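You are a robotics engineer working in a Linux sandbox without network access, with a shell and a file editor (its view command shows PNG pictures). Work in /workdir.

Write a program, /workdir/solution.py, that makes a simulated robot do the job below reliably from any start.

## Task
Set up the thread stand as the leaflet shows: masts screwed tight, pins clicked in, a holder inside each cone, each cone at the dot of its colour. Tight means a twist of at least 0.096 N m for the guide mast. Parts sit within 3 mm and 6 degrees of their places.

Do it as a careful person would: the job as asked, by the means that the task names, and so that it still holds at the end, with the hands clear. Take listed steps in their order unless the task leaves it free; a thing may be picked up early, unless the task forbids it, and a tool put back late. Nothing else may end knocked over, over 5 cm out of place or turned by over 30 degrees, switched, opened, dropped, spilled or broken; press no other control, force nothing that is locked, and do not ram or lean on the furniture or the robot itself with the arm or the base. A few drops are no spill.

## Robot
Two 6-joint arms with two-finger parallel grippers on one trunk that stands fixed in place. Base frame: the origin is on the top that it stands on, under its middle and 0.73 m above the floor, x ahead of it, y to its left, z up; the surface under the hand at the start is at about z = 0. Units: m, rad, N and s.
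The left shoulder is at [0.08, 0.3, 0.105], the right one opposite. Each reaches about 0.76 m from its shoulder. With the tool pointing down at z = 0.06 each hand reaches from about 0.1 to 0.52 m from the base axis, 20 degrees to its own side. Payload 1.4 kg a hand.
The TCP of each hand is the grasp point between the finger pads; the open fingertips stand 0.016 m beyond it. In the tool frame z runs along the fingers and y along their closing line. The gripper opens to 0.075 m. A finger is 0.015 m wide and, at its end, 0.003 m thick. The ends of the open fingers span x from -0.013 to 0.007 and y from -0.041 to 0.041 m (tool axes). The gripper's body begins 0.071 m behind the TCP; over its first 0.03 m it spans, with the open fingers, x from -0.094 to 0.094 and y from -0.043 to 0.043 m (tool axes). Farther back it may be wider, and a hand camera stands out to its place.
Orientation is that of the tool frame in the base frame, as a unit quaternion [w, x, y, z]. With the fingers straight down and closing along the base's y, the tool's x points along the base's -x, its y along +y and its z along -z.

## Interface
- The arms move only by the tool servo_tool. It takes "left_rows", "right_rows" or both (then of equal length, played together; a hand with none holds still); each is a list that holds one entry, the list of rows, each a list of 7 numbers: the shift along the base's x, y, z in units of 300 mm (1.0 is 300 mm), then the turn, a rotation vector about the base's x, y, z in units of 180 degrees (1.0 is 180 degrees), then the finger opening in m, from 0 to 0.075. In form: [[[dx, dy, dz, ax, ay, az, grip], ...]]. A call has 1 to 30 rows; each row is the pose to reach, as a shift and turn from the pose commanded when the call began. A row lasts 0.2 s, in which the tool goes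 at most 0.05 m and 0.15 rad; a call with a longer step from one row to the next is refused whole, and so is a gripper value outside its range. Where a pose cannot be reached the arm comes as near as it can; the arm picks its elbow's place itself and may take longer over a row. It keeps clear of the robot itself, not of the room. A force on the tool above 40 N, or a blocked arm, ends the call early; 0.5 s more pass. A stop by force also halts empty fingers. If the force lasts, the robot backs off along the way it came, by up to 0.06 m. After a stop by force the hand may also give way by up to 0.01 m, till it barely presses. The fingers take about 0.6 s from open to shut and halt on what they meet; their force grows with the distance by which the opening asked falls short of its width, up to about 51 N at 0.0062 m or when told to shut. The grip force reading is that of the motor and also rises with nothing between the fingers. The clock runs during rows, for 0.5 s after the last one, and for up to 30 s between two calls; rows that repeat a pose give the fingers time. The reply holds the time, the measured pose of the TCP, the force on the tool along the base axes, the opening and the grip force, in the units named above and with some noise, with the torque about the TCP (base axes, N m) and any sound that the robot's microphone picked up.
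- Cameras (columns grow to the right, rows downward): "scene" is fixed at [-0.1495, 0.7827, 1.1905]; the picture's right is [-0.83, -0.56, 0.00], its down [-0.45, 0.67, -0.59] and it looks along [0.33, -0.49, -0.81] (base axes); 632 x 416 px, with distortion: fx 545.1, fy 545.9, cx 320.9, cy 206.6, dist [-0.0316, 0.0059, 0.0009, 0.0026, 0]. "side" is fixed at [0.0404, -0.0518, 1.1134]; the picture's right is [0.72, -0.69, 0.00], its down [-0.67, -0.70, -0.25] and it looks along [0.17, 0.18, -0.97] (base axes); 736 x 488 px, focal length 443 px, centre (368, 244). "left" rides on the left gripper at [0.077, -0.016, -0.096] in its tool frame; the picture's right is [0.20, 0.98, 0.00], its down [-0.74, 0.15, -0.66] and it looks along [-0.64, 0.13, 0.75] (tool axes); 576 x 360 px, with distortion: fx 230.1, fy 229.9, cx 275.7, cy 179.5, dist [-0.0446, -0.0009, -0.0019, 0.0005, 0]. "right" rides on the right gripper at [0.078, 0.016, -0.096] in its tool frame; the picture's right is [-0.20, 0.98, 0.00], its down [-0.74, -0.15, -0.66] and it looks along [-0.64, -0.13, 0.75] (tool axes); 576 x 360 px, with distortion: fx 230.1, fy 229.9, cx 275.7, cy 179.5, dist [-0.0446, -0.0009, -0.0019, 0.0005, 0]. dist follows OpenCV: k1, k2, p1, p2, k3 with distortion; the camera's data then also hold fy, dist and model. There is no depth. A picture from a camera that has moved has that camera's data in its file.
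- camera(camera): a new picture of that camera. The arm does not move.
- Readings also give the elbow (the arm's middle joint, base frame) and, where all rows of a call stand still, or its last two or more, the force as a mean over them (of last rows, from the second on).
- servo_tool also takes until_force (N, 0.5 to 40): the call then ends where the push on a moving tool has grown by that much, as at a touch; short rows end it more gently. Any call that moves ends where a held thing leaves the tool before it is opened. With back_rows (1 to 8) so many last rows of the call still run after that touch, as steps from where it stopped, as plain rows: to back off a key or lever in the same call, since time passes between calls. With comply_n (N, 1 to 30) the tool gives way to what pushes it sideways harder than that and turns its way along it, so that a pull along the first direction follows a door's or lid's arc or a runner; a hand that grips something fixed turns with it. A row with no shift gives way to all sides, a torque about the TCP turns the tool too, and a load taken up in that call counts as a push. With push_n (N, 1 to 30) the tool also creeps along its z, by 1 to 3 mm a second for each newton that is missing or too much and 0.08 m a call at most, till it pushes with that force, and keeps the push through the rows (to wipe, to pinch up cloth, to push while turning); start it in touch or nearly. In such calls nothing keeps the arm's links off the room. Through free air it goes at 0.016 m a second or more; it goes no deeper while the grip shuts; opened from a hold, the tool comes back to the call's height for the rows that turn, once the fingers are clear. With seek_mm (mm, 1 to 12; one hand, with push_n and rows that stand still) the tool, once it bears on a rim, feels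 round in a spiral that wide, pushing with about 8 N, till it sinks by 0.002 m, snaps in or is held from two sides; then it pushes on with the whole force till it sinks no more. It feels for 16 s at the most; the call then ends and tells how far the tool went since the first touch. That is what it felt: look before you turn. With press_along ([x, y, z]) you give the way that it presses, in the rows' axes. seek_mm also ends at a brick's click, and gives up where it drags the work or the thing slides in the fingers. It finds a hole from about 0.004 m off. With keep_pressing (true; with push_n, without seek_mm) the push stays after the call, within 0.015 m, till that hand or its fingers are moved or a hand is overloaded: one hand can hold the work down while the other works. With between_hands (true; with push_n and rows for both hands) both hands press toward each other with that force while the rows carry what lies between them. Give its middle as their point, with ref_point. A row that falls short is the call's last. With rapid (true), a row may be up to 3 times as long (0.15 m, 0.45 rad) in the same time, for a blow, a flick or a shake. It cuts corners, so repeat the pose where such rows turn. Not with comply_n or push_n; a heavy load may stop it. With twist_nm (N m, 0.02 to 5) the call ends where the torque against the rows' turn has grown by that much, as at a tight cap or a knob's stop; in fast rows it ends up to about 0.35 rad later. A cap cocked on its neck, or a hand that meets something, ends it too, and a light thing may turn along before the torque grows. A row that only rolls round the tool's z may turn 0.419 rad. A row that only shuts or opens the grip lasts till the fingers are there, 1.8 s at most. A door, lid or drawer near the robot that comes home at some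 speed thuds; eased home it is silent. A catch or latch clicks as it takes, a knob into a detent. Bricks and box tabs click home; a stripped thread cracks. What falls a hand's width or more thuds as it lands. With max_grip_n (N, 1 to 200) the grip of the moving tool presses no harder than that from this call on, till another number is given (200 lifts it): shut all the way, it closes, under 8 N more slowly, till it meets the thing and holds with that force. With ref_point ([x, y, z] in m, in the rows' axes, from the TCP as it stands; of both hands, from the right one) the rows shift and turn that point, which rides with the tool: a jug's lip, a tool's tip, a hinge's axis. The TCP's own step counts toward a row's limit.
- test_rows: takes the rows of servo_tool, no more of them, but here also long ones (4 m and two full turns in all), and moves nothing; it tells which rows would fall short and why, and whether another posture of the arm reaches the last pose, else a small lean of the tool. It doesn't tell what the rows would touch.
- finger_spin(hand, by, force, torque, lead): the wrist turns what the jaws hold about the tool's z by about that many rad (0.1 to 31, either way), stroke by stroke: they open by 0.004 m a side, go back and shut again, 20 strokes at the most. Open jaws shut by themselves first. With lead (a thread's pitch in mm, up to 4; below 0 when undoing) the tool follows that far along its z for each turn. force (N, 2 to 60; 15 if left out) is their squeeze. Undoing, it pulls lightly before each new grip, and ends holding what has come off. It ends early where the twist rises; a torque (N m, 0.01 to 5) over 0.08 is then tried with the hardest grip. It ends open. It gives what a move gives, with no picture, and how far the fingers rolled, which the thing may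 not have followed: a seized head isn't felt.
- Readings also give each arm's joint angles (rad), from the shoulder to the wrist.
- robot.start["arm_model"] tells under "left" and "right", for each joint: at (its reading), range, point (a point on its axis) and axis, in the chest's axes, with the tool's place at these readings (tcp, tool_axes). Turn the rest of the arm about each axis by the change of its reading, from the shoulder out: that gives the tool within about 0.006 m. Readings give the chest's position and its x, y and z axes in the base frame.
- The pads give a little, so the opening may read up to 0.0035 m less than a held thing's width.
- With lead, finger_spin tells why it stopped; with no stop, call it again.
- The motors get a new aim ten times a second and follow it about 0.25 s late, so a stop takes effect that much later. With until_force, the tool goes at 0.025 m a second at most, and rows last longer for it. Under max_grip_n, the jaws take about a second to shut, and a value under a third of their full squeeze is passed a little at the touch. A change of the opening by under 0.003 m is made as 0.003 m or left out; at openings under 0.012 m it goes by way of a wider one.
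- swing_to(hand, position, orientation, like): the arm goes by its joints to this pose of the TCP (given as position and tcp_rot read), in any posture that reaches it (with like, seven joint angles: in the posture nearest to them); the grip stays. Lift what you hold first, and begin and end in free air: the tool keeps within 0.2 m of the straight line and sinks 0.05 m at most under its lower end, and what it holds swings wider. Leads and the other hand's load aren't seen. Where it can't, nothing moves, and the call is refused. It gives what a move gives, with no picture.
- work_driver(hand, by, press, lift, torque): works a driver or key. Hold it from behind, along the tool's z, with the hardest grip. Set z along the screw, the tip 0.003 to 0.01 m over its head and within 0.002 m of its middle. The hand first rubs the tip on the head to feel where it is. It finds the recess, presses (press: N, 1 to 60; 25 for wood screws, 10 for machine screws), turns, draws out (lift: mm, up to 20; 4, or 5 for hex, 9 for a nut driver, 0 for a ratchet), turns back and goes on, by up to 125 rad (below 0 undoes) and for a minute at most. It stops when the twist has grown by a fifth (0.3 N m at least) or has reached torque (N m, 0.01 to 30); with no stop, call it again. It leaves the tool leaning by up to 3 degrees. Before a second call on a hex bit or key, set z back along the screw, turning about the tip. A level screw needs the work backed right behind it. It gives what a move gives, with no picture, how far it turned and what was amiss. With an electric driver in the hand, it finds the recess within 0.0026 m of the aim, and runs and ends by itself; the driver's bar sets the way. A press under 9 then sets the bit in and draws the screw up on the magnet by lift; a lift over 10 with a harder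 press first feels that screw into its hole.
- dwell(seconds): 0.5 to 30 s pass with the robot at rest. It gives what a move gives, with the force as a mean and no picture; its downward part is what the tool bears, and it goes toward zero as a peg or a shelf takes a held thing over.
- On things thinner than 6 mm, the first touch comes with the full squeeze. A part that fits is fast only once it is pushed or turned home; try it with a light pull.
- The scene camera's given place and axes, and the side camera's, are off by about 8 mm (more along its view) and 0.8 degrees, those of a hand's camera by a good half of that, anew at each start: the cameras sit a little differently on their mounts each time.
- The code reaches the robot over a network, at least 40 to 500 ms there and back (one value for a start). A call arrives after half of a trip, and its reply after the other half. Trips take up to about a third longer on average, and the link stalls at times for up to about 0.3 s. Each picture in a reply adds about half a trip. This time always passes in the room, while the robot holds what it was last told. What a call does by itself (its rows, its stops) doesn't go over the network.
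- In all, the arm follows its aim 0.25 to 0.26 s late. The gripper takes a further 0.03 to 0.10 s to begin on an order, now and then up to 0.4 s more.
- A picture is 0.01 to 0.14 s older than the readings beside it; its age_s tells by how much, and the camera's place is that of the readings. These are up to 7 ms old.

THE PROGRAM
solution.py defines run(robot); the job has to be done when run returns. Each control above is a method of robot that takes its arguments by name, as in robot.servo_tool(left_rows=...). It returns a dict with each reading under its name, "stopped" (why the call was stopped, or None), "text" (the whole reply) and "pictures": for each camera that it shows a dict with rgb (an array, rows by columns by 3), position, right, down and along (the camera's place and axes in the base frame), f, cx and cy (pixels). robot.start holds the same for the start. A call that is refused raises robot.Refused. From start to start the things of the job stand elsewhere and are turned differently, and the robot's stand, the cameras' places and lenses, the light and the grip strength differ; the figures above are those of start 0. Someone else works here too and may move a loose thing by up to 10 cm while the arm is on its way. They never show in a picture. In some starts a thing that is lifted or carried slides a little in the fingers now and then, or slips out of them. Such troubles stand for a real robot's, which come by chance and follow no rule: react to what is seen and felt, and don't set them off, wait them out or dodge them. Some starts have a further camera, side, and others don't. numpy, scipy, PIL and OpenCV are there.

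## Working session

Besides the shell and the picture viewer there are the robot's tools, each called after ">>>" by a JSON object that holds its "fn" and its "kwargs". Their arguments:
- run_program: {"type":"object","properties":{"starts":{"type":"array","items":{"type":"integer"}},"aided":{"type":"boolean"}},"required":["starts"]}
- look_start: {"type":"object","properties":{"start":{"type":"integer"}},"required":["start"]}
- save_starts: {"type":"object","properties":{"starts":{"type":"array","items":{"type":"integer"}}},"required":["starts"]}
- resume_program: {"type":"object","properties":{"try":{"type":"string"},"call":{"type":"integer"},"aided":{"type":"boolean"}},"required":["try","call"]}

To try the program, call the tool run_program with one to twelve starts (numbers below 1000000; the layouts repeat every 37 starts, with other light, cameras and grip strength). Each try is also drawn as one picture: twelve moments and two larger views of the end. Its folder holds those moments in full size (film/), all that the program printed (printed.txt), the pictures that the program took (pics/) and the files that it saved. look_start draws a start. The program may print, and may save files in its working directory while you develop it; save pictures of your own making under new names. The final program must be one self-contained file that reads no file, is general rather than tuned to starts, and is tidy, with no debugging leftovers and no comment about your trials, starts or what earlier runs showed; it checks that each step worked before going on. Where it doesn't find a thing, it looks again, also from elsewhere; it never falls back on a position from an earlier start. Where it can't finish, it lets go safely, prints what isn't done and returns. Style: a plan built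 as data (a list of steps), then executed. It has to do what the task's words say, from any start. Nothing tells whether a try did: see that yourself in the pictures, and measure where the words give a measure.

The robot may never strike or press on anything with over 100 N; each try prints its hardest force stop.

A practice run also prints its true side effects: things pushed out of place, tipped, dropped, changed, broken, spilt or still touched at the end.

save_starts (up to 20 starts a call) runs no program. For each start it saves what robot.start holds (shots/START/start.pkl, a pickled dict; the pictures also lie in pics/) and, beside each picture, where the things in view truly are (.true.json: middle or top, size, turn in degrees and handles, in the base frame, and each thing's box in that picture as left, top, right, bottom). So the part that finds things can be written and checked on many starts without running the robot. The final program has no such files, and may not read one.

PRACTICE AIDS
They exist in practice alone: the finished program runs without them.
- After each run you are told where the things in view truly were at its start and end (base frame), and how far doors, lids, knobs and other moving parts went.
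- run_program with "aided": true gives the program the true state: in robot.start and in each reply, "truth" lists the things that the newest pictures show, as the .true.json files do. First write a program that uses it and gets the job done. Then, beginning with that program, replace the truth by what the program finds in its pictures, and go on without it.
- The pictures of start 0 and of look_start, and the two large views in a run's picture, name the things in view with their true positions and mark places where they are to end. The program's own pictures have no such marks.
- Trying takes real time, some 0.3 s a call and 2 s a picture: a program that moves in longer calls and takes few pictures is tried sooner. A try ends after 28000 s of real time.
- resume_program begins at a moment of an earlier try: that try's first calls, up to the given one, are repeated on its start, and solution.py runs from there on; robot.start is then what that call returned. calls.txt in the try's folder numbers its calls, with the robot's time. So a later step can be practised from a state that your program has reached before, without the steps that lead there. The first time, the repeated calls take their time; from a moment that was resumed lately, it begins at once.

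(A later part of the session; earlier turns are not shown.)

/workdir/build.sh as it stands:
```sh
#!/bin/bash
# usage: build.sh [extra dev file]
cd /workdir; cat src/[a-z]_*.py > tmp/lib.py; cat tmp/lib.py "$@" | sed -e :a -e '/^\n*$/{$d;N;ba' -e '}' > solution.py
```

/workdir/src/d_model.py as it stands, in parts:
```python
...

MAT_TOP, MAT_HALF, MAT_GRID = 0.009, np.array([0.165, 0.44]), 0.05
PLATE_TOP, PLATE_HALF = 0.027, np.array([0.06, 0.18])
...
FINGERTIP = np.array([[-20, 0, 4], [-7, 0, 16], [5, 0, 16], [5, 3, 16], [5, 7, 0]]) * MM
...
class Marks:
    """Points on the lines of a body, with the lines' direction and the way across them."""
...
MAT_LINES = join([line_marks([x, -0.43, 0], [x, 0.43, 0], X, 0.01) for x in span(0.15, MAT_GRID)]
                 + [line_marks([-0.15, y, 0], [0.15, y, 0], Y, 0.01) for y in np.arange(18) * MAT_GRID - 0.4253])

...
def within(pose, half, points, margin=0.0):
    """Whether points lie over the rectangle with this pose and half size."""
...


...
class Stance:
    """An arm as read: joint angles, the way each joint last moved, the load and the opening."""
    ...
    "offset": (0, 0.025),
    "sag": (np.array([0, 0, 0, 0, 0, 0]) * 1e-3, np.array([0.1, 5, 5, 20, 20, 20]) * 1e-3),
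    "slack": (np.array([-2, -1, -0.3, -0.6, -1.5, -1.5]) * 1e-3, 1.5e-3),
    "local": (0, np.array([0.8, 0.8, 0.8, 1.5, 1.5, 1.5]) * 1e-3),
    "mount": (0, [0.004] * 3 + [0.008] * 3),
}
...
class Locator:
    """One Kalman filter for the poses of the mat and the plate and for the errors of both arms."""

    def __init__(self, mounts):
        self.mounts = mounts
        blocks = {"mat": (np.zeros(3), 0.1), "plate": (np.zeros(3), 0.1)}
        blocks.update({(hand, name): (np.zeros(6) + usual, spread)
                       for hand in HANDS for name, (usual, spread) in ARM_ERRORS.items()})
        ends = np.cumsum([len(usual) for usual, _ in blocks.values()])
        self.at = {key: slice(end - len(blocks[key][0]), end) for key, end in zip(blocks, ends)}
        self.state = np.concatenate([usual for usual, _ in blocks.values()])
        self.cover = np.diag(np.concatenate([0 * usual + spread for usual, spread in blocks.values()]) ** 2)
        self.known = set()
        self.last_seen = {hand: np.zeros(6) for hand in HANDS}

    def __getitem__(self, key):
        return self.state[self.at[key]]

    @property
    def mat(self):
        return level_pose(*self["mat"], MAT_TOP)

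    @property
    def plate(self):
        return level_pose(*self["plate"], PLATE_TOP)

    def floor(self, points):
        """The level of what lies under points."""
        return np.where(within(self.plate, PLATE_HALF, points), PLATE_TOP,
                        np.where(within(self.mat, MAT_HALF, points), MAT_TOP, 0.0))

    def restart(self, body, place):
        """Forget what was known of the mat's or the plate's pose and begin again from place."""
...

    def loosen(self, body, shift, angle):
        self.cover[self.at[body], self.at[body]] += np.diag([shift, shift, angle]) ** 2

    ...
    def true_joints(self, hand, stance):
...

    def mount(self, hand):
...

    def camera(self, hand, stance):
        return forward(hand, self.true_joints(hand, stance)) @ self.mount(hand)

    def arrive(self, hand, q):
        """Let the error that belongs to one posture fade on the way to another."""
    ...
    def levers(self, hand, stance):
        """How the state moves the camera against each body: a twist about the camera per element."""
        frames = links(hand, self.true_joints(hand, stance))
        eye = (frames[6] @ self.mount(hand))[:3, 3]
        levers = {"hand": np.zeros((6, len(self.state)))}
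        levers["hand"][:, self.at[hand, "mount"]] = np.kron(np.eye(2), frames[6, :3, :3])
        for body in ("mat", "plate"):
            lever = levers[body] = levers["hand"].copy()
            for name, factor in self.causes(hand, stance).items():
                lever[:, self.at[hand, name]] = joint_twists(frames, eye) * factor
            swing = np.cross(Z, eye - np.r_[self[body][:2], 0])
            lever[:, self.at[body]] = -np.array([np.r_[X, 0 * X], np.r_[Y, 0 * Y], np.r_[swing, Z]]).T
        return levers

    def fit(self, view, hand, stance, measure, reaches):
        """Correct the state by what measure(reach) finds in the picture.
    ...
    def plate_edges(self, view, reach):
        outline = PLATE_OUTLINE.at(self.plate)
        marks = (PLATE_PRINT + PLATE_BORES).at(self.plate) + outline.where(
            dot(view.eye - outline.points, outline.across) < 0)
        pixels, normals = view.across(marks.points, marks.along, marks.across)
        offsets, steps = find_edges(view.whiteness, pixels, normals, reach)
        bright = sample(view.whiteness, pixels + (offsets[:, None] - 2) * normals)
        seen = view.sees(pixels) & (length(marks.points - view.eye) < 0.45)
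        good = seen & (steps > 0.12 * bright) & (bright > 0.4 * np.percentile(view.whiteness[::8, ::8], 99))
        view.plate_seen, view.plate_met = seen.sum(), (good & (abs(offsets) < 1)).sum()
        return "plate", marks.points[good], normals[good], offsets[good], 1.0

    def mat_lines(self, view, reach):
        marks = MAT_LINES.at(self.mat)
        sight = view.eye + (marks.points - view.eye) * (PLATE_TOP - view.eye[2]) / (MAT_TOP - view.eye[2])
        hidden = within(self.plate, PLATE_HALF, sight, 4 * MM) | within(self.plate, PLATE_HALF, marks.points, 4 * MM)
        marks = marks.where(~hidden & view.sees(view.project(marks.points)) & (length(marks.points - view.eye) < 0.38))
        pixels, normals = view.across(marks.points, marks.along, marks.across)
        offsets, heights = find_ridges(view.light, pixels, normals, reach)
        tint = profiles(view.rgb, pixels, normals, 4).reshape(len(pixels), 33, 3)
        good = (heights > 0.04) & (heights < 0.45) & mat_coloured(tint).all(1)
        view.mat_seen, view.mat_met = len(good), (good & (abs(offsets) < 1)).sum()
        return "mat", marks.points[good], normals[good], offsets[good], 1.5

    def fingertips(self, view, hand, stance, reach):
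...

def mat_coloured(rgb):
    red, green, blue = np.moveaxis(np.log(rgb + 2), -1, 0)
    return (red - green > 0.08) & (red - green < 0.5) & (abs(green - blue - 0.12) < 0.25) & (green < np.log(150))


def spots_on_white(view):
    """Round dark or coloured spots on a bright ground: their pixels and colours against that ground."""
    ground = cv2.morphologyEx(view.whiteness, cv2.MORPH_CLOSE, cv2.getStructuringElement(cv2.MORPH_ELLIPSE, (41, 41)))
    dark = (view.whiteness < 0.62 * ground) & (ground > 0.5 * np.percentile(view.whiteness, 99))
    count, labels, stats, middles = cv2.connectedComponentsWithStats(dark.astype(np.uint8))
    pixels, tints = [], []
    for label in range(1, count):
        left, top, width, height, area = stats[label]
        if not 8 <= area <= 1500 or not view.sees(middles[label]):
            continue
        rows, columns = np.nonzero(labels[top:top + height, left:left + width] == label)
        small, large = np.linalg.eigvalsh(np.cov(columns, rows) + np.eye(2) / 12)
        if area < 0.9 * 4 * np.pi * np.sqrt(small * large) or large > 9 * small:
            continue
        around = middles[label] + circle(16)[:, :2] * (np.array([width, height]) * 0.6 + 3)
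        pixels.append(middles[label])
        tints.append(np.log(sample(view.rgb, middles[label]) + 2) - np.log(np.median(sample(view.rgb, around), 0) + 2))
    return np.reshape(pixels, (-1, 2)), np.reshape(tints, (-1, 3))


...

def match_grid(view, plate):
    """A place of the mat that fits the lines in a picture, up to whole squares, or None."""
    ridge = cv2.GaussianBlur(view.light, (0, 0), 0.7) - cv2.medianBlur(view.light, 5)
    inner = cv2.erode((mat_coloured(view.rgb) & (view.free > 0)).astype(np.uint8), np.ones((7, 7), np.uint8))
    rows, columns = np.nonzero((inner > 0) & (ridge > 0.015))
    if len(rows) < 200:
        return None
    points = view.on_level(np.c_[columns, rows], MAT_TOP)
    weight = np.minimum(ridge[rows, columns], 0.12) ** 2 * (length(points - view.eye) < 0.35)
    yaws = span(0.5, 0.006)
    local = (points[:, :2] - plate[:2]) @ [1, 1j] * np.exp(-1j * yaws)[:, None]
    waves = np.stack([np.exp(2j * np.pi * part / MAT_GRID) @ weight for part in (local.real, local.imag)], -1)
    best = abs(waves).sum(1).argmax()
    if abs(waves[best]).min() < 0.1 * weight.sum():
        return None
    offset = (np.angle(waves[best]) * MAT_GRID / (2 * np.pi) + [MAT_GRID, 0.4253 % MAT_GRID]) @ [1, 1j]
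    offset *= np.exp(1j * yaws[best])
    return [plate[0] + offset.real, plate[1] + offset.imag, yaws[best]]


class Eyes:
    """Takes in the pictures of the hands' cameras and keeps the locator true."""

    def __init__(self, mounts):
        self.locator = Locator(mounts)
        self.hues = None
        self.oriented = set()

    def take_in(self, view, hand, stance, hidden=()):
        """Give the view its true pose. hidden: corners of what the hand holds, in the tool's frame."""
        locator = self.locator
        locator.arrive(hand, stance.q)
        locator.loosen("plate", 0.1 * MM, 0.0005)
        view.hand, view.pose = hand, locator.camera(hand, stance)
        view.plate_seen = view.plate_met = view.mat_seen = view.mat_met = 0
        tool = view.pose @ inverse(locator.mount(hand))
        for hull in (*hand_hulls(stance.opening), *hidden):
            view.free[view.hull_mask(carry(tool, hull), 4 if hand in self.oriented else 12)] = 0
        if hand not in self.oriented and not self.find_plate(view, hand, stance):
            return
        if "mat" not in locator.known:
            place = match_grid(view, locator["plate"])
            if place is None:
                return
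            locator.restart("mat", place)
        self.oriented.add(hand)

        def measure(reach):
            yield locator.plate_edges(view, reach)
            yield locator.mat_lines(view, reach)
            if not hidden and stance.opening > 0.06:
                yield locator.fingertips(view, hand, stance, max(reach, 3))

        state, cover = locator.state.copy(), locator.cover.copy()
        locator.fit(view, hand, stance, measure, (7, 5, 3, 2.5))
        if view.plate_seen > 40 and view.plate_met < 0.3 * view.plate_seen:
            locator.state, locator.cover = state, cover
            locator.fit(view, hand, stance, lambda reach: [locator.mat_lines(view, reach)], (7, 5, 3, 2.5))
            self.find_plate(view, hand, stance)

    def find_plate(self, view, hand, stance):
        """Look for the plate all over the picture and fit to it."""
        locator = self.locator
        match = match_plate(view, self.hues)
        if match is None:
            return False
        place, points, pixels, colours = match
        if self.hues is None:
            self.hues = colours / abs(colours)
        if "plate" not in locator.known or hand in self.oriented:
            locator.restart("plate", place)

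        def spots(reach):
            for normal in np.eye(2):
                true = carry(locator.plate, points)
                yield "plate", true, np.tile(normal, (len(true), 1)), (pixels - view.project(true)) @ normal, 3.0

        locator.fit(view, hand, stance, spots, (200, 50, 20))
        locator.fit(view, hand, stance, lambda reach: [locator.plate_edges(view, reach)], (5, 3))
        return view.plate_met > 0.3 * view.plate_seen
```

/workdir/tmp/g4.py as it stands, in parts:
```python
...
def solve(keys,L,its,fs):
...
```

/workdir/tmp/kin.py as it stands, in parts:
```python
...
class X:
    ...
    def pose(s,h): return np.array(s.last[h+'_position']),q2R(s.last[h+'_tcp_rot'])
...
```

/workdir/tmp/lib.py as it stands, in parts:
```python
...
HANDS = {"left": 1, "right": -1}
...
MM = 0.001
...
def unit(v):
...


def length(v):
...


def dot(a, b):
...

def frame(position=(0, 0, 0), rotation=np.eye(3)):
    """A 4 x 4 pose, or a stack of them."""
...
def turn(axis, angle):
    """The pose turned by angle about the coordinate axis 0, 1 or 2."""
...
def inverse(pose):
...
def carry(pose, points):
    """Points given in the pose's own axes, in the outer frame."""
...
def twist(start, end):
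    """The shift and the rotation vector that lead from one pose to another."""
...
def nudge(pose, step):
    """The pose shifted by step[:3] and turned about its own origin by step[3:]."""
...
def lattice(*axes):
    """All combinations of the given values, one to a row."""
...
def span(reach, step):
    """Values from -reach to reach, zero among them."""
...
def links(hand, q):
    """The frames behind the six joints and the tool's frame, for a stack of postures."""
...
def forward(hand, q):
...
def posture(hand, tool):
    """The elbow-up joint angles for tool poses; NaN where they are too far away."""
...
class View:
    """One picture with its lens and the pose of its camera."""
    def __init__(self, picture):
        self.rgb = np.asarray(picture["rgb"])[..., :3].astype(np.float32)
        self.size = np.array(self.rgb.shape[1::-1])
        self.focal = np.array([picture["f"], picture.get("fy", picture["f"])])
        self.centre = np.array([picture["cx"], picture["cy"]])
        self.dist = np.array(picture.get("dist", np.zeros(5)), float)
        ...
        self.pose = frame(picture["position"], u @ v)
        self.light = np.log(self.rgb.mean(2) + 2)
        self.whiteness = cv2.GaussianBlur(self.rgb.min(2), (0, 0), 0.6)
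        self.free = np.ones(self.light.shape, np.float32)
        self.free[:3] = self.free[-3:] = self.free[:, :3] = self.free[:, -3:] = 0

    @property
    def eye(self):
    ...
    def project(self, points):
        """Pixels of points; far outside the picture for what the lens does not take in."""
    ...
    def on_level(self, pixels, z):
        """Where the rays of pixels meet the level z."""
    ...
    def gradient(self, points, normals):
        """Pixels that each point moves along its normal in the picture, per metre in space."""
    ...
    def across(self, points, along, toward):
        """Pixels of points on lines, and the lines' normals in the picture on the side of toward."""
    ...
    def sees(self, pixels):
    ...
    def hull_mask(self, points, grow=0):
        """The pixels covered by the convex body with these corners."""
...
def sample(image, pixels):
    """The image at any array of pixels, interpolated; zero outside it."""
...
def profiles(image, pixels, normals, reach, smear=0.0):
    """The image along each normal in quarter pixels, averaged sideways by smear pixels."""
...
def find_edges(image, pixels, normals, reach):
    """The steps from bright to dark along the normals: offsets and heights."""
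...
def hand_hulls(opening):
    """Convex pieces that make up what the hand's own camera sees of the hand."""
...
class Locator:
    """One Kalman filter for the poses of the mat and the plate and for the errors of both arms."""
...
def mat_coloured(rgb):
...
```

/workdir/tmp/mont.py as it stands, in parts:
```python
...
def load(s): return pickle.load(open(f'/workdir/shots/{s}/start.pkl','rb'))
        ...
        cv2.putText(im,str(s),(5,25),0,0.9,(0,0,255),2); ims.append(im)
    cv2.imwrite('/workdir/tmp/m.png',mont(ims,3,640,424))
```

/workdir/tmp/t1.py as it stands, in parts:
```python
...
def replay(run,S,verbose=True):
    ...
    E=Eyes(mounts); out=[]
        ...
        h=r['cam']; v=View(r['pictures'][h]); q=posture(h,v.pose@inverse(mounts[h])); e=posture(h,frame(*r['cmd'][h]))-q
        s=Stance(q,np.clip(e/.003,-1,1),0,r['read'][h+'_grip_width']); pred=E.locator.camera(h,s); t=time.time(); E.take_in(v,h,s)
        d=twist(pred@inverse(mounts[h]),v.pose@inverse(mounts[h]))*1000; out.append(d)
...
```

```bash
cd /workdir; cat > tmp/t4.py <<'E'
from t1 import *
import lib
from scipy.optimize import least_squares
D=pickle.load(open('/workdir/tmp/cal5.pkl','rb'))
for run,b in(('004_start12',[.29,.04,.027]),('004_start13',[.29,.09,.027])):
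    L=pickle.load(open(f'/workdir/runs/{run}/log.pkl','rb')); lo=Locator({}); lo.state[:6]=[b[0]+.06,b[1],0,b[0],b[1],0]; out=[]
    for o in D[run]:
        v=View(L[o['i']]['pictures'][o['h']]); v.pose=c=o['c']; tool=c@inverse(o['mount'])
        for hull in hand_hulls(.075): v.free[v.hull_mask(carry(tool,hull),12)]=0
        res=[]
        for fn in (lo.plate_edges,lo.mat_lines):
            v.pose=c
            for it in range(4):
                _,P,n,off,_=fn(v,3); a=v.gradient(P,n); A=-np.c_[a,np.cross(P-v.eye,a)]; w=1/(1+(off/.5)**2); x=np.linalg.lstsq(A*w[:,None],off*w,rcond=None)[0]; v.pose=nudge(v.pose,x)
            res.append(np.r_[twist(c,v.pose)*1000,np.median(abs(off))*100])
        out.append(np.r_[res[0],res[1],np.degrees(np.arctan2(c[1,2],c[0,2])),c[2,3]*1000])
    out=np.array(out); print(out[np.argsort(out[:,-2])][::3]); print(np.median(out,0))
E
python tmp/t4.py
```

```text
[[  0.   -0.   -0.1  -0.2   0.1   0.3   8.9   0.    0.7   0.   -2.2  -0.1  -0.7   6.4 -61.3 229.8]
 [  0.3   0.    0.1   0.2   1.2   0.1   9.1   0.5  -0.1   0.3   0.1   1.6   0.3   8.1 -38.8 243.6]
 [ -0.1   0.2  -0.3  -0.7  -0.8  -0.3   7.5  -0.    0.3   0.3  -0.9   0.2   0.1   9.3 -31.1 254.6]
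 [ -0.1   0.1  -0.2  -0.4  -0.6  -0.2   7.5  -1.    0.1  -0.4  -0.5  -4.    0.1  10.4 -22.4 255.6]
 [  0.1   0.2  -0.1  -0.8   0.4  -0.2  10.4   0.1   0.7   0.7  -1.9   0.8  -0.8   7.7 -15.4 281.8]
 [  0.    0.2  -0.1  -0.6  -0.   -0.3   6.4   0.7  -0.8   0.5   1.4   1.5   3.1  11.  -11.9 272.1]
 [  0.2   0.1   0.1  -0.4   0.8   0.    5.7  -0.2  -0.2   0.1   0.9  -0.6   0.4  10.6  -5.5 194. ]
 [  0.1   0.    0.1  -0.1   0.5  -0.1   5.7  -0.2  -0.4  -0.1   1.   -1.2   1.3  13.6  -3.3 171.2]
 [  0.2   0.2  -0.1  -0.7   0.7  -0.4   7.5  -0.7   0.4  -0.1  -1.3  -2.8  -0.   10.4   1.3 244.8]
 [  0.3  -0.    0.1   0.    1.5  -0.1   7.9  -0.2  -0.4   0.    1.1  -1.    0.9  10.1   3.9 218. ]
 [  0.1   0.1   0.   -0.3   0.4  -0.1   7.8   0.2  -0.3   0.1   1.    0.6   0.6  10.2   5.9 249.8]
 [  0.2   0.    0.1  -0.2   1.   -0.1   7.7   0.3  -0.6   0.    1.9   0.4   0.9  10.4  12.7 243.9]
 [ -0.1  -0.   -0.1   0.1  -0.3   0.2  10.9  -2.2  -2.5  -0.3   6.7  -6.9   2.8  10.8  15.9 301.7]
 [  0.1   0.1   0.1  -0.4   0.9  -0.3   7.5  -0.3  -0.3  -0.2   1.3  -2.1   0.5  10.6  18.2 215.4]
 [  0.4  -0.1   0.1   0.3   1.9  -0.1   9.1   0.1  -0.2  -0.    0.8  -0.6   0.4   8.2  24.8 223.1]
 [  0.4  -0.1   0.3  -0.1   2.4  -0.2  11.2  -0.2  -0.2  -0.3   0.9  -1.9   0.2   7.   35.8 198.4]
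 [  0.2  -0.1   0.1   0.2   1.1   0.3   9.5   0.1  -0.2   0.3  -0.2  -0.    0.2   7.1  42.  160.2]]
[  0.1   0.   -0.   -0.3   0.5  -0.1   8.3  -0.1  -0.2   0.    0.7  -1.    0.4   9.4   1.3 230.8]
[[  1.6   0.2  -0.3  -0.6   6.   -0.    8.8   0.5  -0.1   0.5   0.5   1.5   0.1   6.7 -55.2 278.8]
 [  0.    0.1  -0.4  -0.7  -0.6  -0.3   7.8  -0.3   0.6   0.   -1.8  -1.   -0.3   3.5 -35.4 247.9]
 [ -0.1   0.4  -0.6  -1.8  -1.3  -0.9   8.8   0.3   0.1   0.6  -0.1   1.9   0.1   6.6 -29.7 236.1]
 [ -0.    0.   -0.   -0.2  -0.1   0.    7.7  -0.9  -0.2  -0.5   0.4  -4.    0.3   7.5 -24.9 246.1]
 [  0.1   0.2  -0.2  -1.1   0.1  -0.1   8.1   0.1  -0.1   0.2   0.3   0.2   0.1  10.8 -20.7 246.6]
 [ -0.1   0.3  -0.2  -0.7  -0.8  -0.5   8.4  -0.   -0.2   0.5   0.6   0.3   0.2  10.6 -12.6 272.6]
 [  0.    0.    0.   -0.1   0.1   0.    8.4  -0.1  -0.2  -0.    0.5  -0.5   0.8  10.3  -6.4 181.7]
 [  0.1   0.2  -0.2  -0.8   0.1  -0.3   6.8  -0.7   0.7   0.1  -2.1  -2.7  -0.5   7.1   0.1 244.5]
 [  0.1   0.    0.   -0.    0.4   0.    7.   -0.3  -0.3  -0.2   0.7  -1.4   1.   11.9   4.5 213. ]
 [  0.1   0.    0.1  -0.2   0.8  -0.2   9.7  -0.3  -0.4  -0.4   1.   -2.    1.4   9.3   9.  171.6]
 [  0.5  -0.1  -0.    0.5   1.9   0.3   8.4   0.5  -0.1   0.4   0.4   1.4   0.3  12.8  10.6 221.9]
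 [  0.1   0.2  -0.   -0.6   0.4  -0.3   7.4  -0.6  -0.4   0.1   1.1  -2.5   0.5   7.7  11.8 259.6]
 [  0.1   0.2  -0.1  -0.7   0.3  -0.4   7.1  -1.3  -0.7  -0.5   2.2  -5.7   0.8   5.8  16.4 244.1]
 [  0.2   0.    0.1  -0.2   1.1  -0.   11.5  -0.1  -0.8  -0.3   2.4  -2.4   1.1  10.6  27.1 189.5]
 [  0.5  -0.    0.1   0.2   2.    0.2  10.7   0.4  -0.8  -0.1   1.7   0.2   1.3   8.7  31.5 241.4]]
[  0.1   0.1  -0.   -0.2   0.4  -0.1   8.4  -0.1  -0.3  -0.    0.7  -0.9   0.5   8.7   0.3 236.1]
```

```bash
cd /workdir; python - <<'E'
s=open('src/d_model.py').read()
s=s.replace('''    "sag": (np.array([0, 0, 0, 0, 0, 0]) * 1e-3, np.array([0.1, 5, 5, 20, 20, 20]) * 1e-3),
    "slack": (np.array([-2, -1, -0.3, -0.6, -1.5, -1.5]) * 1e-3, 1.5e-3),
    "local": (0, np.array([0.8, 0.8, 0.8, 1.5, 1.5, 1.5]) * 1e-3),
    "mount": (0, [0.004] * 3 + [0.008] * 3),''','''    "sag": (np.array([0, 0.7, 0.7, 9, 12, 12]) * 1e-3, np.array([0.1, 0.6, 1, 5, 8, 8]) * 1e-3),
    "slack": (np.array([-2.5, -1, -0.4, -0.8, -1.6, -1.8]) * 1e-3, 0.8e-3),
    "local": (0, np.array([0.9, 0.6, 0.6, 1, 1.2, 1.5]) * 1e-3),
    "mount": (0, np.array([0.005] * 3 + [0.008] * 3)),''')
s=s.replace('''"plate": (np.zeros(3), 0.1)}''','''"plate": (np.zeros(3), 0.1),
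                  "stand": (np.zeros(3), np.array([0.003, 0.015, 0.015]))}''')
s=s.replace('''    def floor(self, points):''','''    @property
    def stand(self):
        """The robot's base frame, which is not quite level."""
        return nudge(np.eye(4), np.r_[0, 0, self["stand"], 0])

    def floor(self, points):''')
s=s.replace("return forward(hand, self.true_joints(hand, stance)) @ self.mount(hand)","return self.stand @ forward(hand, self.true_joints(hand, stance)) @ self.mount(hand)")
s=s.replace("frames = links(hand, self.true_joints(hand, stance))","frames = self.stand @ links(hand, self.true_joints(hand, stance))")
s=s.replace('''            swing = np.cross(Z, eye - np.r_[self[body][:2], 0])
''','''            lever[:, self.at["stand"]] = np.c_[np.r_[Z, 0 * Z], np.r_[np.cross(X, eye), X], np.r_[np.cross(Y, eye), Y]]
            swing = np.cross(Z, eye - np.r_[self[body][:2], 0])
''')
s=s.replace("-np.array([np.r_[X, 0 * X], np.r_[Y, 0 * Y], np.r_[swing, Z]]).T","-np.c_[np.r_[X, 0 * X], np.r_[Y, 0 * Y], np.r_[swing, Z]]")
s=s.replace("One Kalman filter for the poses of the mat and the plate and for the errors of both arms.","One Kalman filter for the poses of mat, plate and robot and for the errors of both arms.")
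open('src/d_model.py','w').write(s)
E
./build.sh
cat > tmp/t5.py <<'E'
from t1 import *
import lib
ft=Locator.fingertips
def collect(run):
    Locator.fingertips=lambda s,v,h,st,r:('hand',np.zeros((0,3)),np.zeros((0,2)),np.zeros(0),1)
    E=replay(run,99,0); lo=E.locator; L=pickle.load(open(f'/workdir/runs/{run}/log.pkl','rb')); out=[]
    for h in HANDS:
        V=[]
        for r in L:
            if r['cam']!=h: continue
            v=View(r['pictures'][h]); q=posture(h,v.pose@inverse(lo.mounts[h])); s=Stance(q,np.zeros(6),0,r['read'][h+'_grip_width']); v.pose=lo.camera(h,s); V.append((v,s,v.pose@inverse(lo.mount(h))))
        at=lo.at[h,'mount']; out.append(dict(h=h,lo=lo,V=V,m0=lo[h,'mount'].copy(),S=lo.cover[at,at].copy(),m=lo[h,'mount'].copy()))
    return out
C=sum([collect(r) for r in sys.argv[1:]],[])
P=[(0,0),(1,0),(2,0),(3,0),(4,0),(2,2),(3,2),(1,2),(3,1),(4,1),(0,1),(1,1),(2,1)]
F0=FINGERTIP.copy(); sd=np.array([5,3,3,3,3,1.5,1.5,1.5,1,3,.2,.2,.5])*1e-3
for it,reach in enumerate((8,6,4,3,3,2.5,2.5,2.5)):
    H=np.diag(1/sd**2); g=-np.array([FINGERTIP[p]-F0[p] for p in P])/sd**2; keep=[]; rr=[]
    for c in C:
        A=[];B=[];o=[]; lo=c['lo']; h=c['h']
        for v,s,tool in c['V']:
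            v.pose=tool@nudge(lo.mounts[h],c['m']); fr=np.linspace(.15,.85,6)[:,None]
            def pts():
                return np.concatenate([((a+(b-a)*fr)+Y*s.opening/2)*[1,sg,1] for sg in(1,-1) for a,b in zip(FINGERTIP,FINGERTIP[1:])])
            al=np.concatenate([np.tile(unit(b-a)*[1,sg,1],(6,1)) for sg in(1,-1) for a,b in zip(FINGERTIP,FINGERTIP[1:])]); ac=np.concatenate([np.tile(w,(6,1)) for sg in (1,-1) for w in (Y*sg,Y*sg,-Z,-Y*sg)])
            m=Marks(pts(),al,ac).at(tool); px,n=v.across(m.points,m.along,m.across); off,st=find_edges(v.whiteness,px,n,reach)
            br=sample(v.whiteness,px+(off[:,None]-2.5)*n); good=within(lo.plate,PLATE_HALF,v.on_level(px-4*n,PLATE_TOP),-.004)&(st>.15*br)&~((np.arange(48)//6%4==2)&~np.isin(np.arange(48)%6,(2,3)))
            if not good.any(): continue
            a=v.gradient(m.points,n); b=[]
            for p in P: p0=pts(); FINGERTIP[p]+=1e-4; b.append(dot(a,(pts()-p0)@tool[:3,:3].T)/1e-4); FINGERTIP[p]-=1e-4
            A.append((-np.c_[a,np.cross(m.points-v.eye,a)]@np.kron(np.eye(2),tool[:3,:3]))[good]); B.append(np.array(b).T[good]); o.append(off[good]); rr.append(np.c_[np.arange(48)//6,off][good])
        A,B,o=map(np.concatenate,(A,B,o)); w=1/(1+(o/(.3*reach))**2)/1.5; A=A*w[:,None];B=B*w[:,None];o=o*w
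        Si=np.linalg.inv(c['S']); Haa=A.T@A+Si; ga=A.T@o-Si@(c['m']-c['m0']); Hab=A.T@B
        H+=B.T@B-Hab.T@np.linalg.solve(Haa,Hab); g+=B.T@o-Hab.T@np.linalg.solve(Haa,ga); keep.append((Haa,ga,Hab))
    d=np.linalg.solve(H,g)
    for p,e in zip(P,d): FINGERTIP[p]+=e
    for c,(Haa,ga,Hab) in zip(C,keep): c['m']=c['m']+np.linalg.solve(Haa,ga-Hab@d)
rr=np.concatenate(rr); print((FINGERTIP*1000).round(2).tolist(),np.sqrt(np.diag(np.linalg.inv(H)))*1000); print([(round(float(np.median(rr[rr[:,0]==k,1])),2),round(float(np.median(abs(rr[rr[:,0]==k,1]))),2)) for k in range(8)])
for c in C: print(c['h'],(c['m']-c['m0'])*1000,np.sqrt(np.diag(c['S']))*1000)
E
python tmp/t5.py 004_start12 004_start13 004_start49 005_start12
```

```text
004_start12 plate [278.1  44.4  22.1] mat [338.   45.5  22. ] innov [0.4 0.4 0.1 1.2 1.  1.2]
  left offset [ 14.4  -0.6   8.2  55.1  11.4 -10.7] sag [ 0.   1.   0.7  8.9 14.8 12. ] slack [-3.2 -0.9 -0.4 -0.5 -1.5 -1.4] mount [-1.7 -2.2  1.4  6.2 -5.5  0. ]
  right offset [ 21.    1.5   5.4  13.4  -2.3 -21.9] sag [ 0.   1.3 -0.   9.9 13.1 12. ] slack [-2.2 -1.  -0.4 -0.5 -1.6 -1.3] mount [-0.9  3.7  1.4  2.7 -6.   2. ]
004_start13 plate [292.6  90.1   2.8] mat [352.5  90.2   2.9] innov [0.7 0.5 0.1 1.2 0.9 2.2]
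  left offset [ 12.2   2.5   0.4 -18.8 -29.  -44.1] sag [ 0.   0.9  1.1  7.7 19.  12. ] slack [-2.5 -0.8 -0.3 -0.5 -1.1 -1.2] mount [ 6.9 -8.  -1.1  2.7 -0.8  9.9]
  right offset [  8.7   6.7  -1.5 -20.5 -21.4 -19.1] sag [ 0.   0.6  0.6  2.4 13.2 12. ] slack [-2.2 -0.8 -0.5 -0.7 -1.5 -1.6] mount [-9.5 -5.1  3.  -6.2  0.1  4.6]
004_start49 plate [278.5  46.7  22. ] mat [315.9  62.  148.4] innov [0.5 0.5 0.2 1.6 1.2 1.8]
  left offset [13.1 -2.4 15.2 48.2 13.3 -6. ] sag [ 0.   1.2  0.7 11.7 16.9 12. ] slack [-3.1 -1.1  0.  -1.2 -2.6 -3. ] mount [-3.9  1.4  6.5  3.5 -5.3 -0.4]
  right offset [ 20.4   4.8   0.1  10.4  -0.4 -17.4] sag [ 0.   1.   0.6 13.  11.4 12. ] slack [-2.5 -1.1 -0.6 -1.4 -2.1 -3. ] mount [ 6.2  2.7 -5.5 -0.7  0.6  0.2]
005_start12 plate [0. 0. 0.] mat [0. 0. 0.] innov [0. 0. 0. 0. 0. 0.]
  left offset [0. 0. 0. 0. 0. 0.] sag [ 0.   0.7  0.7  9.  12.  12. ] slack [-2.5 -1.  -0.4 -0.8 -1.6 -1.8] mount [0. 0. 0. 0. 0. 0.]
  right offset [0. 0. 0. 0. 0. 0.] sag [ 0.   0.7  0.7  9.  12.  12. ] slack [-2.5 -1.  -0.4 -0.8 -1.6 -1.8] mount [0. 0. 0. 0. 0. 0.]Traceback (most recent call last):
  File "/workdir/tmp/t5.py", line 32, in <module>
    A,B,o=map(np.concatenate,(A,B,o)); w=1/(1+(o/(.3*reach))**2)/1.5; A=A*w[:,None];B=B*w[:,None];o=o*w
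    ^^^^^
ValueError: need at least one array to concatenate
```

```bash
cd /workdir; cat > tmp/t6.py <<'E'
from t1 import *
import lib
mg=lib.match_grid; n=[0]; ims=[]
def spy(view,plate):
    r=mg(view,plate); ridge = cv2.GaussianBlur(view.light, (0, 0), 0.7) - cv2.medianBlur(view.light, 5)
    inner = cv2.erode((mat_coloured(view.rgb) & (view.free > 0)).astype(np.uint8), np.ones((7, 7), np.uint8))
    print(r,plate); ims.append(np.hstack([view.rgb[...,::-1],np.repeat((np.clip(ridge*2500,0,255)*inner+30*inner)[...,None],3,2)])); return r
lib.match_grid=spy
replay('004_start49',49,0); replay('004_start13',49,0); cv2.imwrite('/workdir/tmp/m.png',np.vstack(ims).clip(0,255).astype(np.uint8))
E
python tmp/t6.py | cut -c1-200
```

```text
None [0.3 0.  0. ]
None [0.3 0.  0. ]
[np.float64(0.32452730480863534), np.float64(0.06072703236015315), np.float64(0.15)] [0.3 0.  0. ]
004_start49 plate [278.5  46.5  23.5] mat [315.7  61.8 150. ] innov [0.5 0.5 0.2 1.5 1.3 1.8]
  left offset [13.8 -4.2 14.4 48.8 12.7 -6.4] sag [ 0.   1.3  0.7 13.2 19.1 12. ] slack [-3.  -1.2  0.1 -1.2 -2.7 -3. ] mount [-3.7  0.9  7.7  3.  -5.4 -1.6]
  right offset [ 22.    5.8  -1.1  10.4  -0.9 -28.7] sag [ 0.   1.   0.6 13.9 11.6 12. ] slack [-2.6 -1.1 -0.5 -1.5 -2.2 -3. ] mount [  6.4   0.5  -5.1  -0.5   0.7 -11.2]
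[np.float64(0.3254992098566335), np.float64(0.09740434934342611), np.float64(0.084)] [0.3 0.1 0. ]
004_start13 plate [292.4  90.8   3.4] mat [352.2  91.    3.7] innov [0.5 0.4 0.1 1.2 1.1 1.7]
  left offset [ 13.2  -1.9   1.9 -18.9 -28.3 -41.6] sag [ 0.   1.2  1.1 12.3 23.5 12. ] slack [-2.3 -0.7 -0.4 -0.5 -1.2 -1.2] mount [ 7.4 -7.4  1.2  2.9 -0.9 12.7]
  right offset [  8.7   6.8  -4.5 -19.4 -20.7 -15.9] sag [ 0.   0.5  0.7  5.7 14.7 12. ] slack [-2.1 -0.8 -0.5 -0.7 -1.6 -1.6] mount [-8.7 -4.5  5.8 -5.7 -0.9  7.1]
```

View /workdir/tmp/m.png

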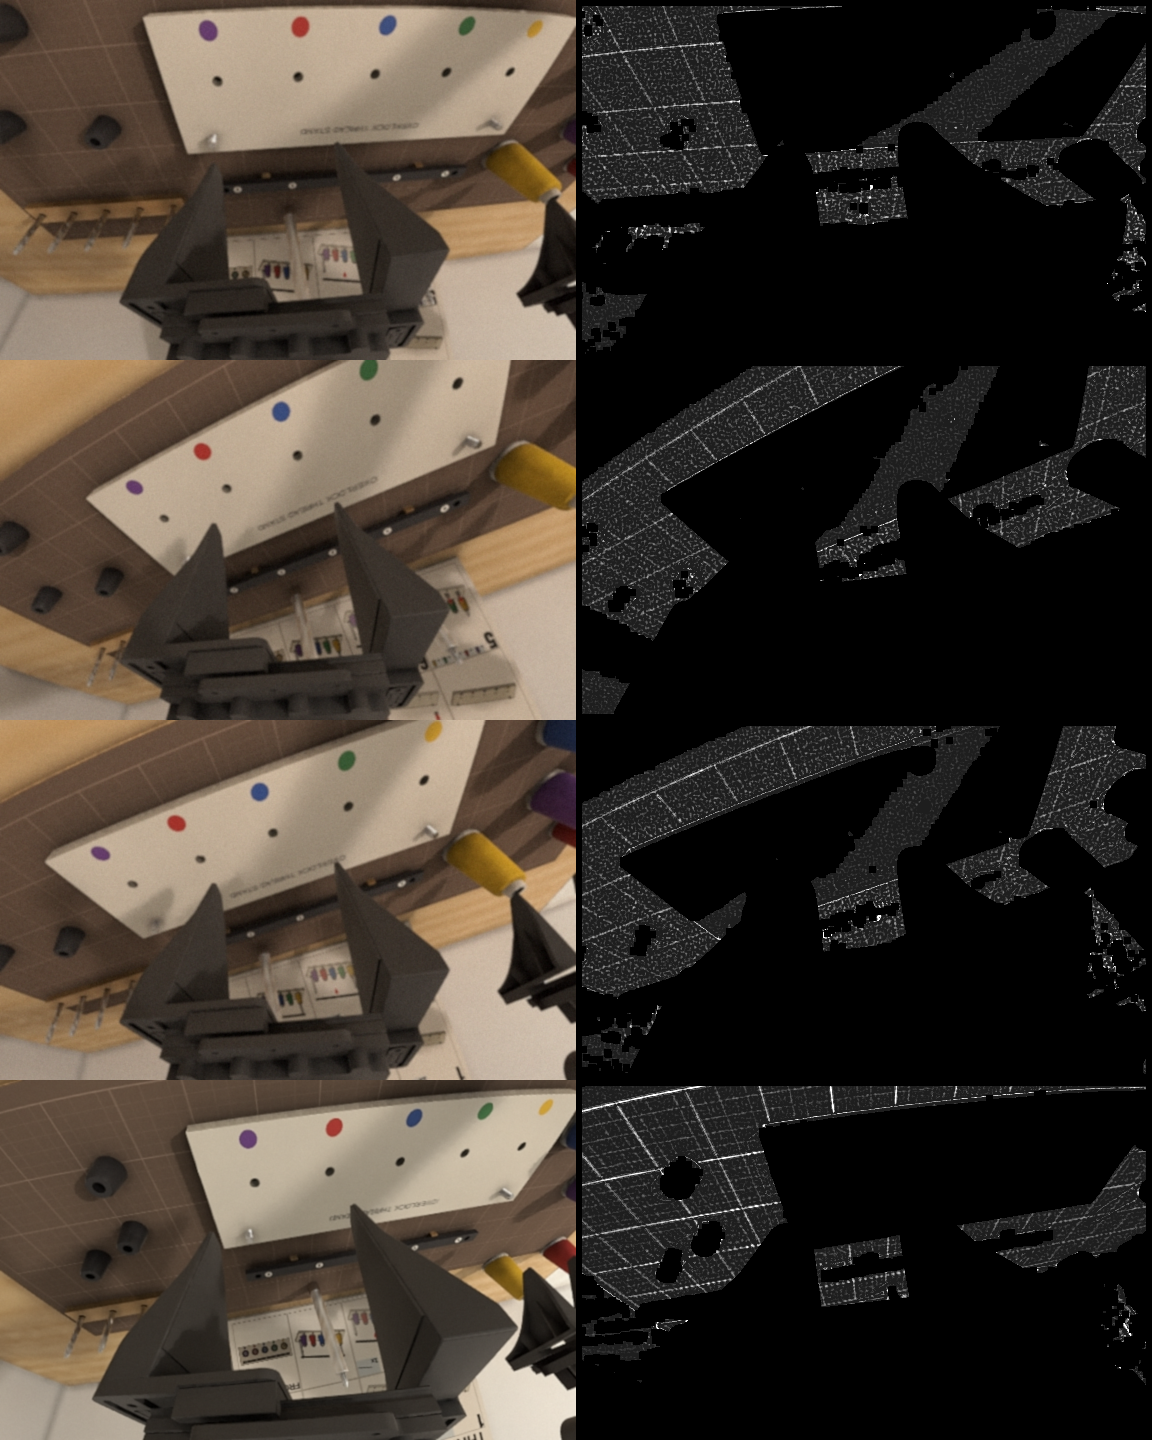

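```bash
cd /workdir; python - <<'E'
s=open('src/c_view.py').read()
s=s.replace('''        self.rgb = np.asarray(picture["rgb"])[..., :3].astype(np.float32)
        self.size = np.array(self.rgb.shape[1::-1])
''','''        self.raw = np.asarray(picture["rgb"])[..., :3].astype(np.float32)
''')
s=s.replace('''        self.light = np.log(self.rgb.mean(2) + 2)
        self.whiteness = cv2.GaussianBlur(self.rgb.min(2), (0, 0), 0.6)
        self.free = np.ones(self.light.shape, np.float32)
        self.free[:3] = self.free[-3:] = self.free[:, :3] = self.free[:, -3:] = 0
''','''        self.free = np.zeros(self.raw.shape[:2], np.float32)
        self.free[3:-3, 3:-3] = 1
        self.balance(np.percentile(self.raw[::4, ::4].reshape(-1, 3), 95, axis=0))

    def balance(self, white):
        """Scale the colours so that white becomes 1."""
        self.rgb = (self.raw + 2) / (np.asarray(white, np.float32) + 2)
        self.light = np.log(self.rgb.mean(2))
        self.whiteness = cv2.GaussianBlur(self.rgb.min(2), (0, 0), 0.6)
''')
open('src/c_view.py','w').write(s)
s=open('src/d_model.py').read()
s=s.replace("(bright > 0.4 * np.percentile(view.whiteness[::8, ::8], 99))","(bright > 0.45)")
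a=s.index("def mat_coloured"); b=s.index("def spots_on_white")
s=s[:a]+'''def mat_coloured(rgb):
    red, green, blue = np.moveaxis(np.log(rgb), -1, 0)
    return (red - green > 0.06) & (red - green < 0.45) & (abs(green - blue - 0.04) < 0.17) & (green < -0.35)


'''+s[b:]
s=s.replace("(ground > 0.5 * np.percentile(view.whiteness, 99))","(ground > 0.5)")
s=s.replace("np.log(sample(view.rgb, middles[label]) + 2) - np.log(np.median(sample(view.rgb, around), 0) + 2)","np.log(sample(view.rgb, middles[label]) / np.median(sample(view.rgb, around) + 1e-3, 0))")
s=s.replace("tint = profiles(view.rgb, pixels, normals, 4).reshape(len(pixels), 33, 3)","tint = profiles(view.rgb, pixels, normals, 4, smear=3) + 1e-3")
a=s.index("def match_grid"); b=s.index("class Eyes")
s=s[:a]+'''def match_grid(view, plate):
    """The place of the mat that fits the lines in a picture best, up to whole squares."""
    ridge = cv2.GaussianBlur(view.light, (0, 0), 0.8) - cv2.GaussianBlur(view.light, (0, 0), 2.5)
    on_mat = mat_coloured(cv2.blur(view.rgb, (3, 3))) & (view.free > 0)
    rows, columns = np.nonzero(cv2.erode(on_mat.astype(np.uint8), np.ones((7, 7), np.uint8)))
    points = view.on_level(np.c_[np.r_[columns, 0], np.r_[rows, 0]], MAT_TOP)[:-1]
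    keep = (length(points - view.eye) < 0.35) & ~within(plate, PLATE_HALF, points, 0.02)
    weights = np.clip(ridge[rows, columns][keep], -0.05, 0.05)
    places = (points[keep, :2] - plate[:2, 3]) @ [1, 1j]

    def best_phase(values):
        bins = (values / MAT_GRID * 25 % 25).astype(int) % 25
        votes = np.bincount(bins, weights, 25) / np.sqrt(np.bincount(bins, minlength=25) + 20)
        return votes.max(), (votes.argmax() + 0.5) * MAT_GRID / 25

    fits = [(*best_phase(turned.real), *best_phase(turned.imag), yaw)
            for yaw in span(0.5, 0.006) for turned in [places * np.exp(-1j * yaw)]]
    _, x, _, y, yaw = max(fits, key=lambda fit: fit[0] + fit[2])
    return np.r_[plate[:2, 3] + carry(turn(2, yaw), [x, y + GRID_START % MAT_GRID, 0])[:2], yaw]


'''+s[b:]
s=s.replace("MAT_TOP, MAT_HALF, MAT_GRID = 0.009, np.array([0.165, 0.44]), 0.05","MAT_TOP, MAT_HALF = 0.009, np.array([0.165, 0.44])\nMAT_GRID, GRID_START = 0.05, 0.4253")
s=s.replace("MAT_GRID - 0.4253","MAT_GRID - GRID_START")
a=s.index("class Eyes"); b=s.index("    def find_plate")
s=s[:a]+'''class Eyes:
    """Takes in the pictures of the hands' cameras and keeps the locator true."""

    def __init__(self, mounts):
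        self.locator = Locator(mounts)
        self.hues = None
        self.whites = {}

    def take_in(self, view, hand, stance, held=()):
        """Give the view its true pose. held: hulls of what the hand holds, in the tool's frame."""
        locator = self.locator
        locator.arrive(hand, stance.q)
        locator.loosen("plate", 0.1 * MM, 0.0005)
        view.hand, view.pose = hand, locator.camera(hand, stance)
        view.plate_seen = view.plate_met = view.mat_seen = view.mat_met = 0
        tool = view.pose @ inverse(locator.mount(hand))
        for hull in (*hand_hulls(stance.opening), *held):
            view.free[view.hull_mask(carry(tool, hull), 4 if hand in self.whites else 14)] = 0
        if hand not in self.whites:
            if not self.find_plate(view, hand, stance):
                return
            pixels = view.project(carry(locator.plate, lattice(span(0.05, 0.005), span(0.17, 0.005), [0])))
            colours = sample(view.raw, pixels[view.sees(pixels)])
            self.whites[hand] = np.median(colours[colours.sum(1) > np.median(colours.sum(1))], 0)
        view.balance(self.whites[hand])

        def measure(reach, plate=True):
            if plate:
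                yield locator.plate_edges(view, reach)
            if "mat" in locator.known:
                yield locator.mat_lines(view, reach)
            if not held and stance.opening > 0.06:
                yield locator.fingertips(view, hand, stance, max(reach * 1.5, 3))

        before, reaches = locator.remember(), (7, 5, 3, 2.5)
        if "mat" not in locator.known:
            locator.restart("mat", match_grid(view, locator.plate))
            locator.fit(view, hand, stance, measure, reaches)
            if view.mat_met < max(40, 0.5 * view.mat_seen):
                locator.recall(before)
                locator.fit(view, hand, stance, measure, reaches)
            return
        locator.fit(view, hand, stance, measure, reaches)
        if view.plate_seen > 40 and view.plate_met < 0.3 * view.plate_seen:
            locator.recall(before)
            locator.fit(view, hand, stance, lambda reach: measure(reach, plate=False), reaches)
            self.find_plate(view, hand, stance)

'''+s[b:]
s=s.replace('''        if "plate" not in locator.known or hand in self.oriented:
''','''        before = locator.remember()
        if "plate" not in locator.known or hand in self.whites:
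''')
s=s.replace('''        return view.plate_met > 0.3 * view.plate_seen
''','''        if view.plate_met < 0.4 * view.plate_seen:
            locator.recall(before)
            view.pose = locator.camera(hand, stance)
            return False
        if self.hues is None:
            self.hues = colours / abs(colours)
        return True
''').replace('''        if self.hues is None:
            self.hues = colours / abs(colours)
        before''','''        before''')
s=s.replace('''    def loosen(self''','''    def remember(self):
        return self.state.copy(), self.cover.copy(), set(self.known)

    def recall(self, memory):
        self.state, self.cover, self.known = (part.copy() for part in memory)

    def loosen(self''')
s=s.replace("view.mat_seen, view.mat_met = len(good), (good & (abs(offsets) < 1)).sum()","view.mat_seen, view.mat_met = mat_coloured(tint).all(1).sum(), (good & (abs(offsets) < 1)).sum()")
open('src/d_model.py','w').write(s)
E
./build.sh; sed -i 's/v=View(r\[.pictures.\]\[h\]); q=posture(h,v.pose@inverse(lo.mounts\[h\]))/v=View(r["pictures"][h]); v.balance(E.whites[h]); q=posture(h,v.pose@inverse(lo.mounts[h]))/' tmp/t5.py
python - <<'E'
import sys; sys.path.insert(0,'/workdir/tmp')
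from t1 import *
import lib
ti=Eyes.take_in; o=[]
def spy(s,v,h,st):
    ti(s,v,h,st); lo=s.locator
    if h not in s.whites: return
    px=v.project(carry(lo.plate,lattice(span(.05,.005),span(.17,.005),[0]))); c=sample(v.rgb,px[v.sees(px)]); c=np.median(c[c.sum(1)>np.median(c.sum(1))],0)
    px=v.project(carry(lo.mat,lattice(span(.14,.01),np.r_[-.4:-.2:.01,.2:.4:.01],[0]))); m=np.log(np.median(sample(v.rgb,px[v.sees(px)]),0))
    o.append(np.r_[c*100,(m[0]-m[1])*100,(m[1]-m[2])*100,m[1]*100,v.mat_met,v.mat_seen])
Eyes.take_in=spy
for r in ('004_start49','004_start13','004_start12'):
    o.clear(); E=replay(r,49,0); print(np.array(o)[::6].round(0).astype(int).tolist(),np.degrees(np.angle(E.hues)))
E
python tmp/t5.py 004_start12 004_start13 004_start49 | tail -8
```

```text
004_start49 plate [278.1  46.   22. ] mat [286.9  95.9  22.1] innov [0.6 0.5 0.2 1.6 1.4 1.9]
  left offset [12.8 -3.7 12.9 49.6 12.4 -7.4] sag [ 0.   1.3  0.8 13.1 19.7 12. ] slack [-3.  -1.1  0.1 -1.2 -2.7 -3.1] mount [-3.7  0.9  7.8  3.2 -5.5 -2.5]
  right offset [ 22.6   6.1  -1.6  11.4  -2.4 -30.2] sag [ 0.   1.   0.7 13.9 11.6 12. ] slack [-2.5 -1.  -0.5 -1.4 -2.2 -3.2] mount [  6.2   0.3  -5.2  -1.6   1.6 -11.8]
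[[100, 100, 100, 16, 13, -94, 141, 164], [101, 101, 101, 15, 13, -94, 129, 168], [107, 107, 107, 14, 4, -89, 140, 180], [99, 99, 99, 12, -5, -86, 100, 158], [100, 100, 100, 14, 9, -89, 144, 162], [94, 94, 94, 15, 7, -122, 118, 151], [99, 99, 99, 18, 6, -122, 132, 142], [106, 106, 107, 14, 5, -90, 119, 124], [99, 99, 99, 15, 8, -93, 128, 168]] [ -86.1    1.  -140.3  135.5   52.2]
004_start13 plate [292.3  90.8   2.4] mat [302.  140.8   2.6] innov [1.  0.7 0.2 1.5 1.3 2.7]
  left offset [ 11.7  -1.5   5.5 -22.8 -27.2 -42.4] sag [ 0.   1.3  1.2 13.2 24.5 12. ] slack [-2.3 -0.8 -0.4 -0.4 -1.2 -1.2] mount [ 7.3 -7.5  1.4  2.9 -1.1 11.7]
  right offset [  8.4  -0.7  -7.4 -15.1 -19.7 -28.5] sag [ 0.   0.8  1.   9.2 18.7 12. ] slack [-2.1 -0.8 -0.6 -0.9 -1.7 -1.6] mount [-8.6 -5.9  9.8 -5.5 -1.5 -4.8]
[[100, 100, 100, 14, 8, -93, 148, 176], [95, 95, 95, 14, 9, -95, 103, 118], [98, 98, 98, 14, -14, -111, 130, 148], [94, 94, 94, 15, -3, -114, 130, 161], [101, 101, 101, 14, 2, -82, 49, 63], [104, 104, 104, 14, 1, -113, 120, 150], [110, 110, 110, 16, 10, -104, 54, 76], [95, 95, 95, 14, -12, -121, 108, 143], [96, 96, 96, 15, 6, -120, 56, 83]] [ -86.3   -0.2 -141.4  136.1   51.6]
004_start12 plate [278.   44.8  21.6] mat [286.8  94.8  21.6] innov [0.5 0.4 0.2 1.3 1.1 1.6]
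  left offset [14.4 -3.8  8.  56.1 11.9 -2.9] sag [ 0.   1.2  0.7 11.9 17.1 12. ] slack [-3.1 -0.9 -0.3 -0.5 -1.6 -1.4] mount [-1.3 -1.   3.1  6.4 -5.5  8.3]
  right offset [ 21.2  -1.4   6.3  13.1  -2.9 -18.9] sag [ 0.   1.4  0.2 11.4 14.7 12. ] slack [-2.1 -1.1 -0.5 -0.5 -1.6 -1.2] mount [-1.   4.8  2.9  2.2 -6.   5.5]
[[100, 100, 100, 14, 12, -87, 137, 162], [99, 99, 99, 14, 13, -90, 121, 157], [108, 108, 108, 14, 3, -81, 98, 124], [104, 103, 103, 12, -8, -84, 117, 162], [100, 100, 100, 15, 7, -90, 157, 167], [101, 101, 101, 16, 0, -110, 90, 106], [106, 106, 107, 17, -1, -106, 131, 138], [112, 114, 115, 17, 4, -103, 141, 147], [103, 103, 103, 15, 8, -105, 83, 101]] [ -86.4   -0.5 -140.4  139.7   51.1]
[[-15.15, 0.06, 4.0], [-5.18, 0.07, 14.73], [4.35, 0.32, 15.13], [5.59, 2.53, 15.2], [5.7, 5.16, 0.0]] [1.1 0.7 0.7 0.4 0.5 0.7 0.8 0.6 0.2 0.4 0.2 0.1 0.2]
[(0.03, 0.08), (0.01, 0.1), (0.01, 0.17), (0.08, 0.18), (0.01, 0.07), (-0.03, 0.06), (0.04, 0.12), (-0.05, 0.1)]
left [-0.1  0.9  0.4  0.1 -0.   6. ] [0.3 0.9 0.7 1.  0.9 7.5]
right [-0.1  0.9 -0.  -0.1  0.2  0.3] [0.3 0.9 0.8 1.3 1.1 7.5]
left [ 0.4  0.6  0.1  0.  -0.   2.8] [0.3 1.  0.6 0.9 0.8 7.3]
right [ 0.4  1.   1.   0.2 -0.4  7. ] [0.3 0.8 0.9 0.9 1.  7.3]
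left [-0.6 -1.   0.4 -0.1  0.1 -5.5] [0.3 0.9 0.7 1.  0.9 7.5]
right [-0.2 -1.6 -1.   0.3 -0.4 -6.7] [0.4 1.  0.9 1.4 1.2 7.4]
```

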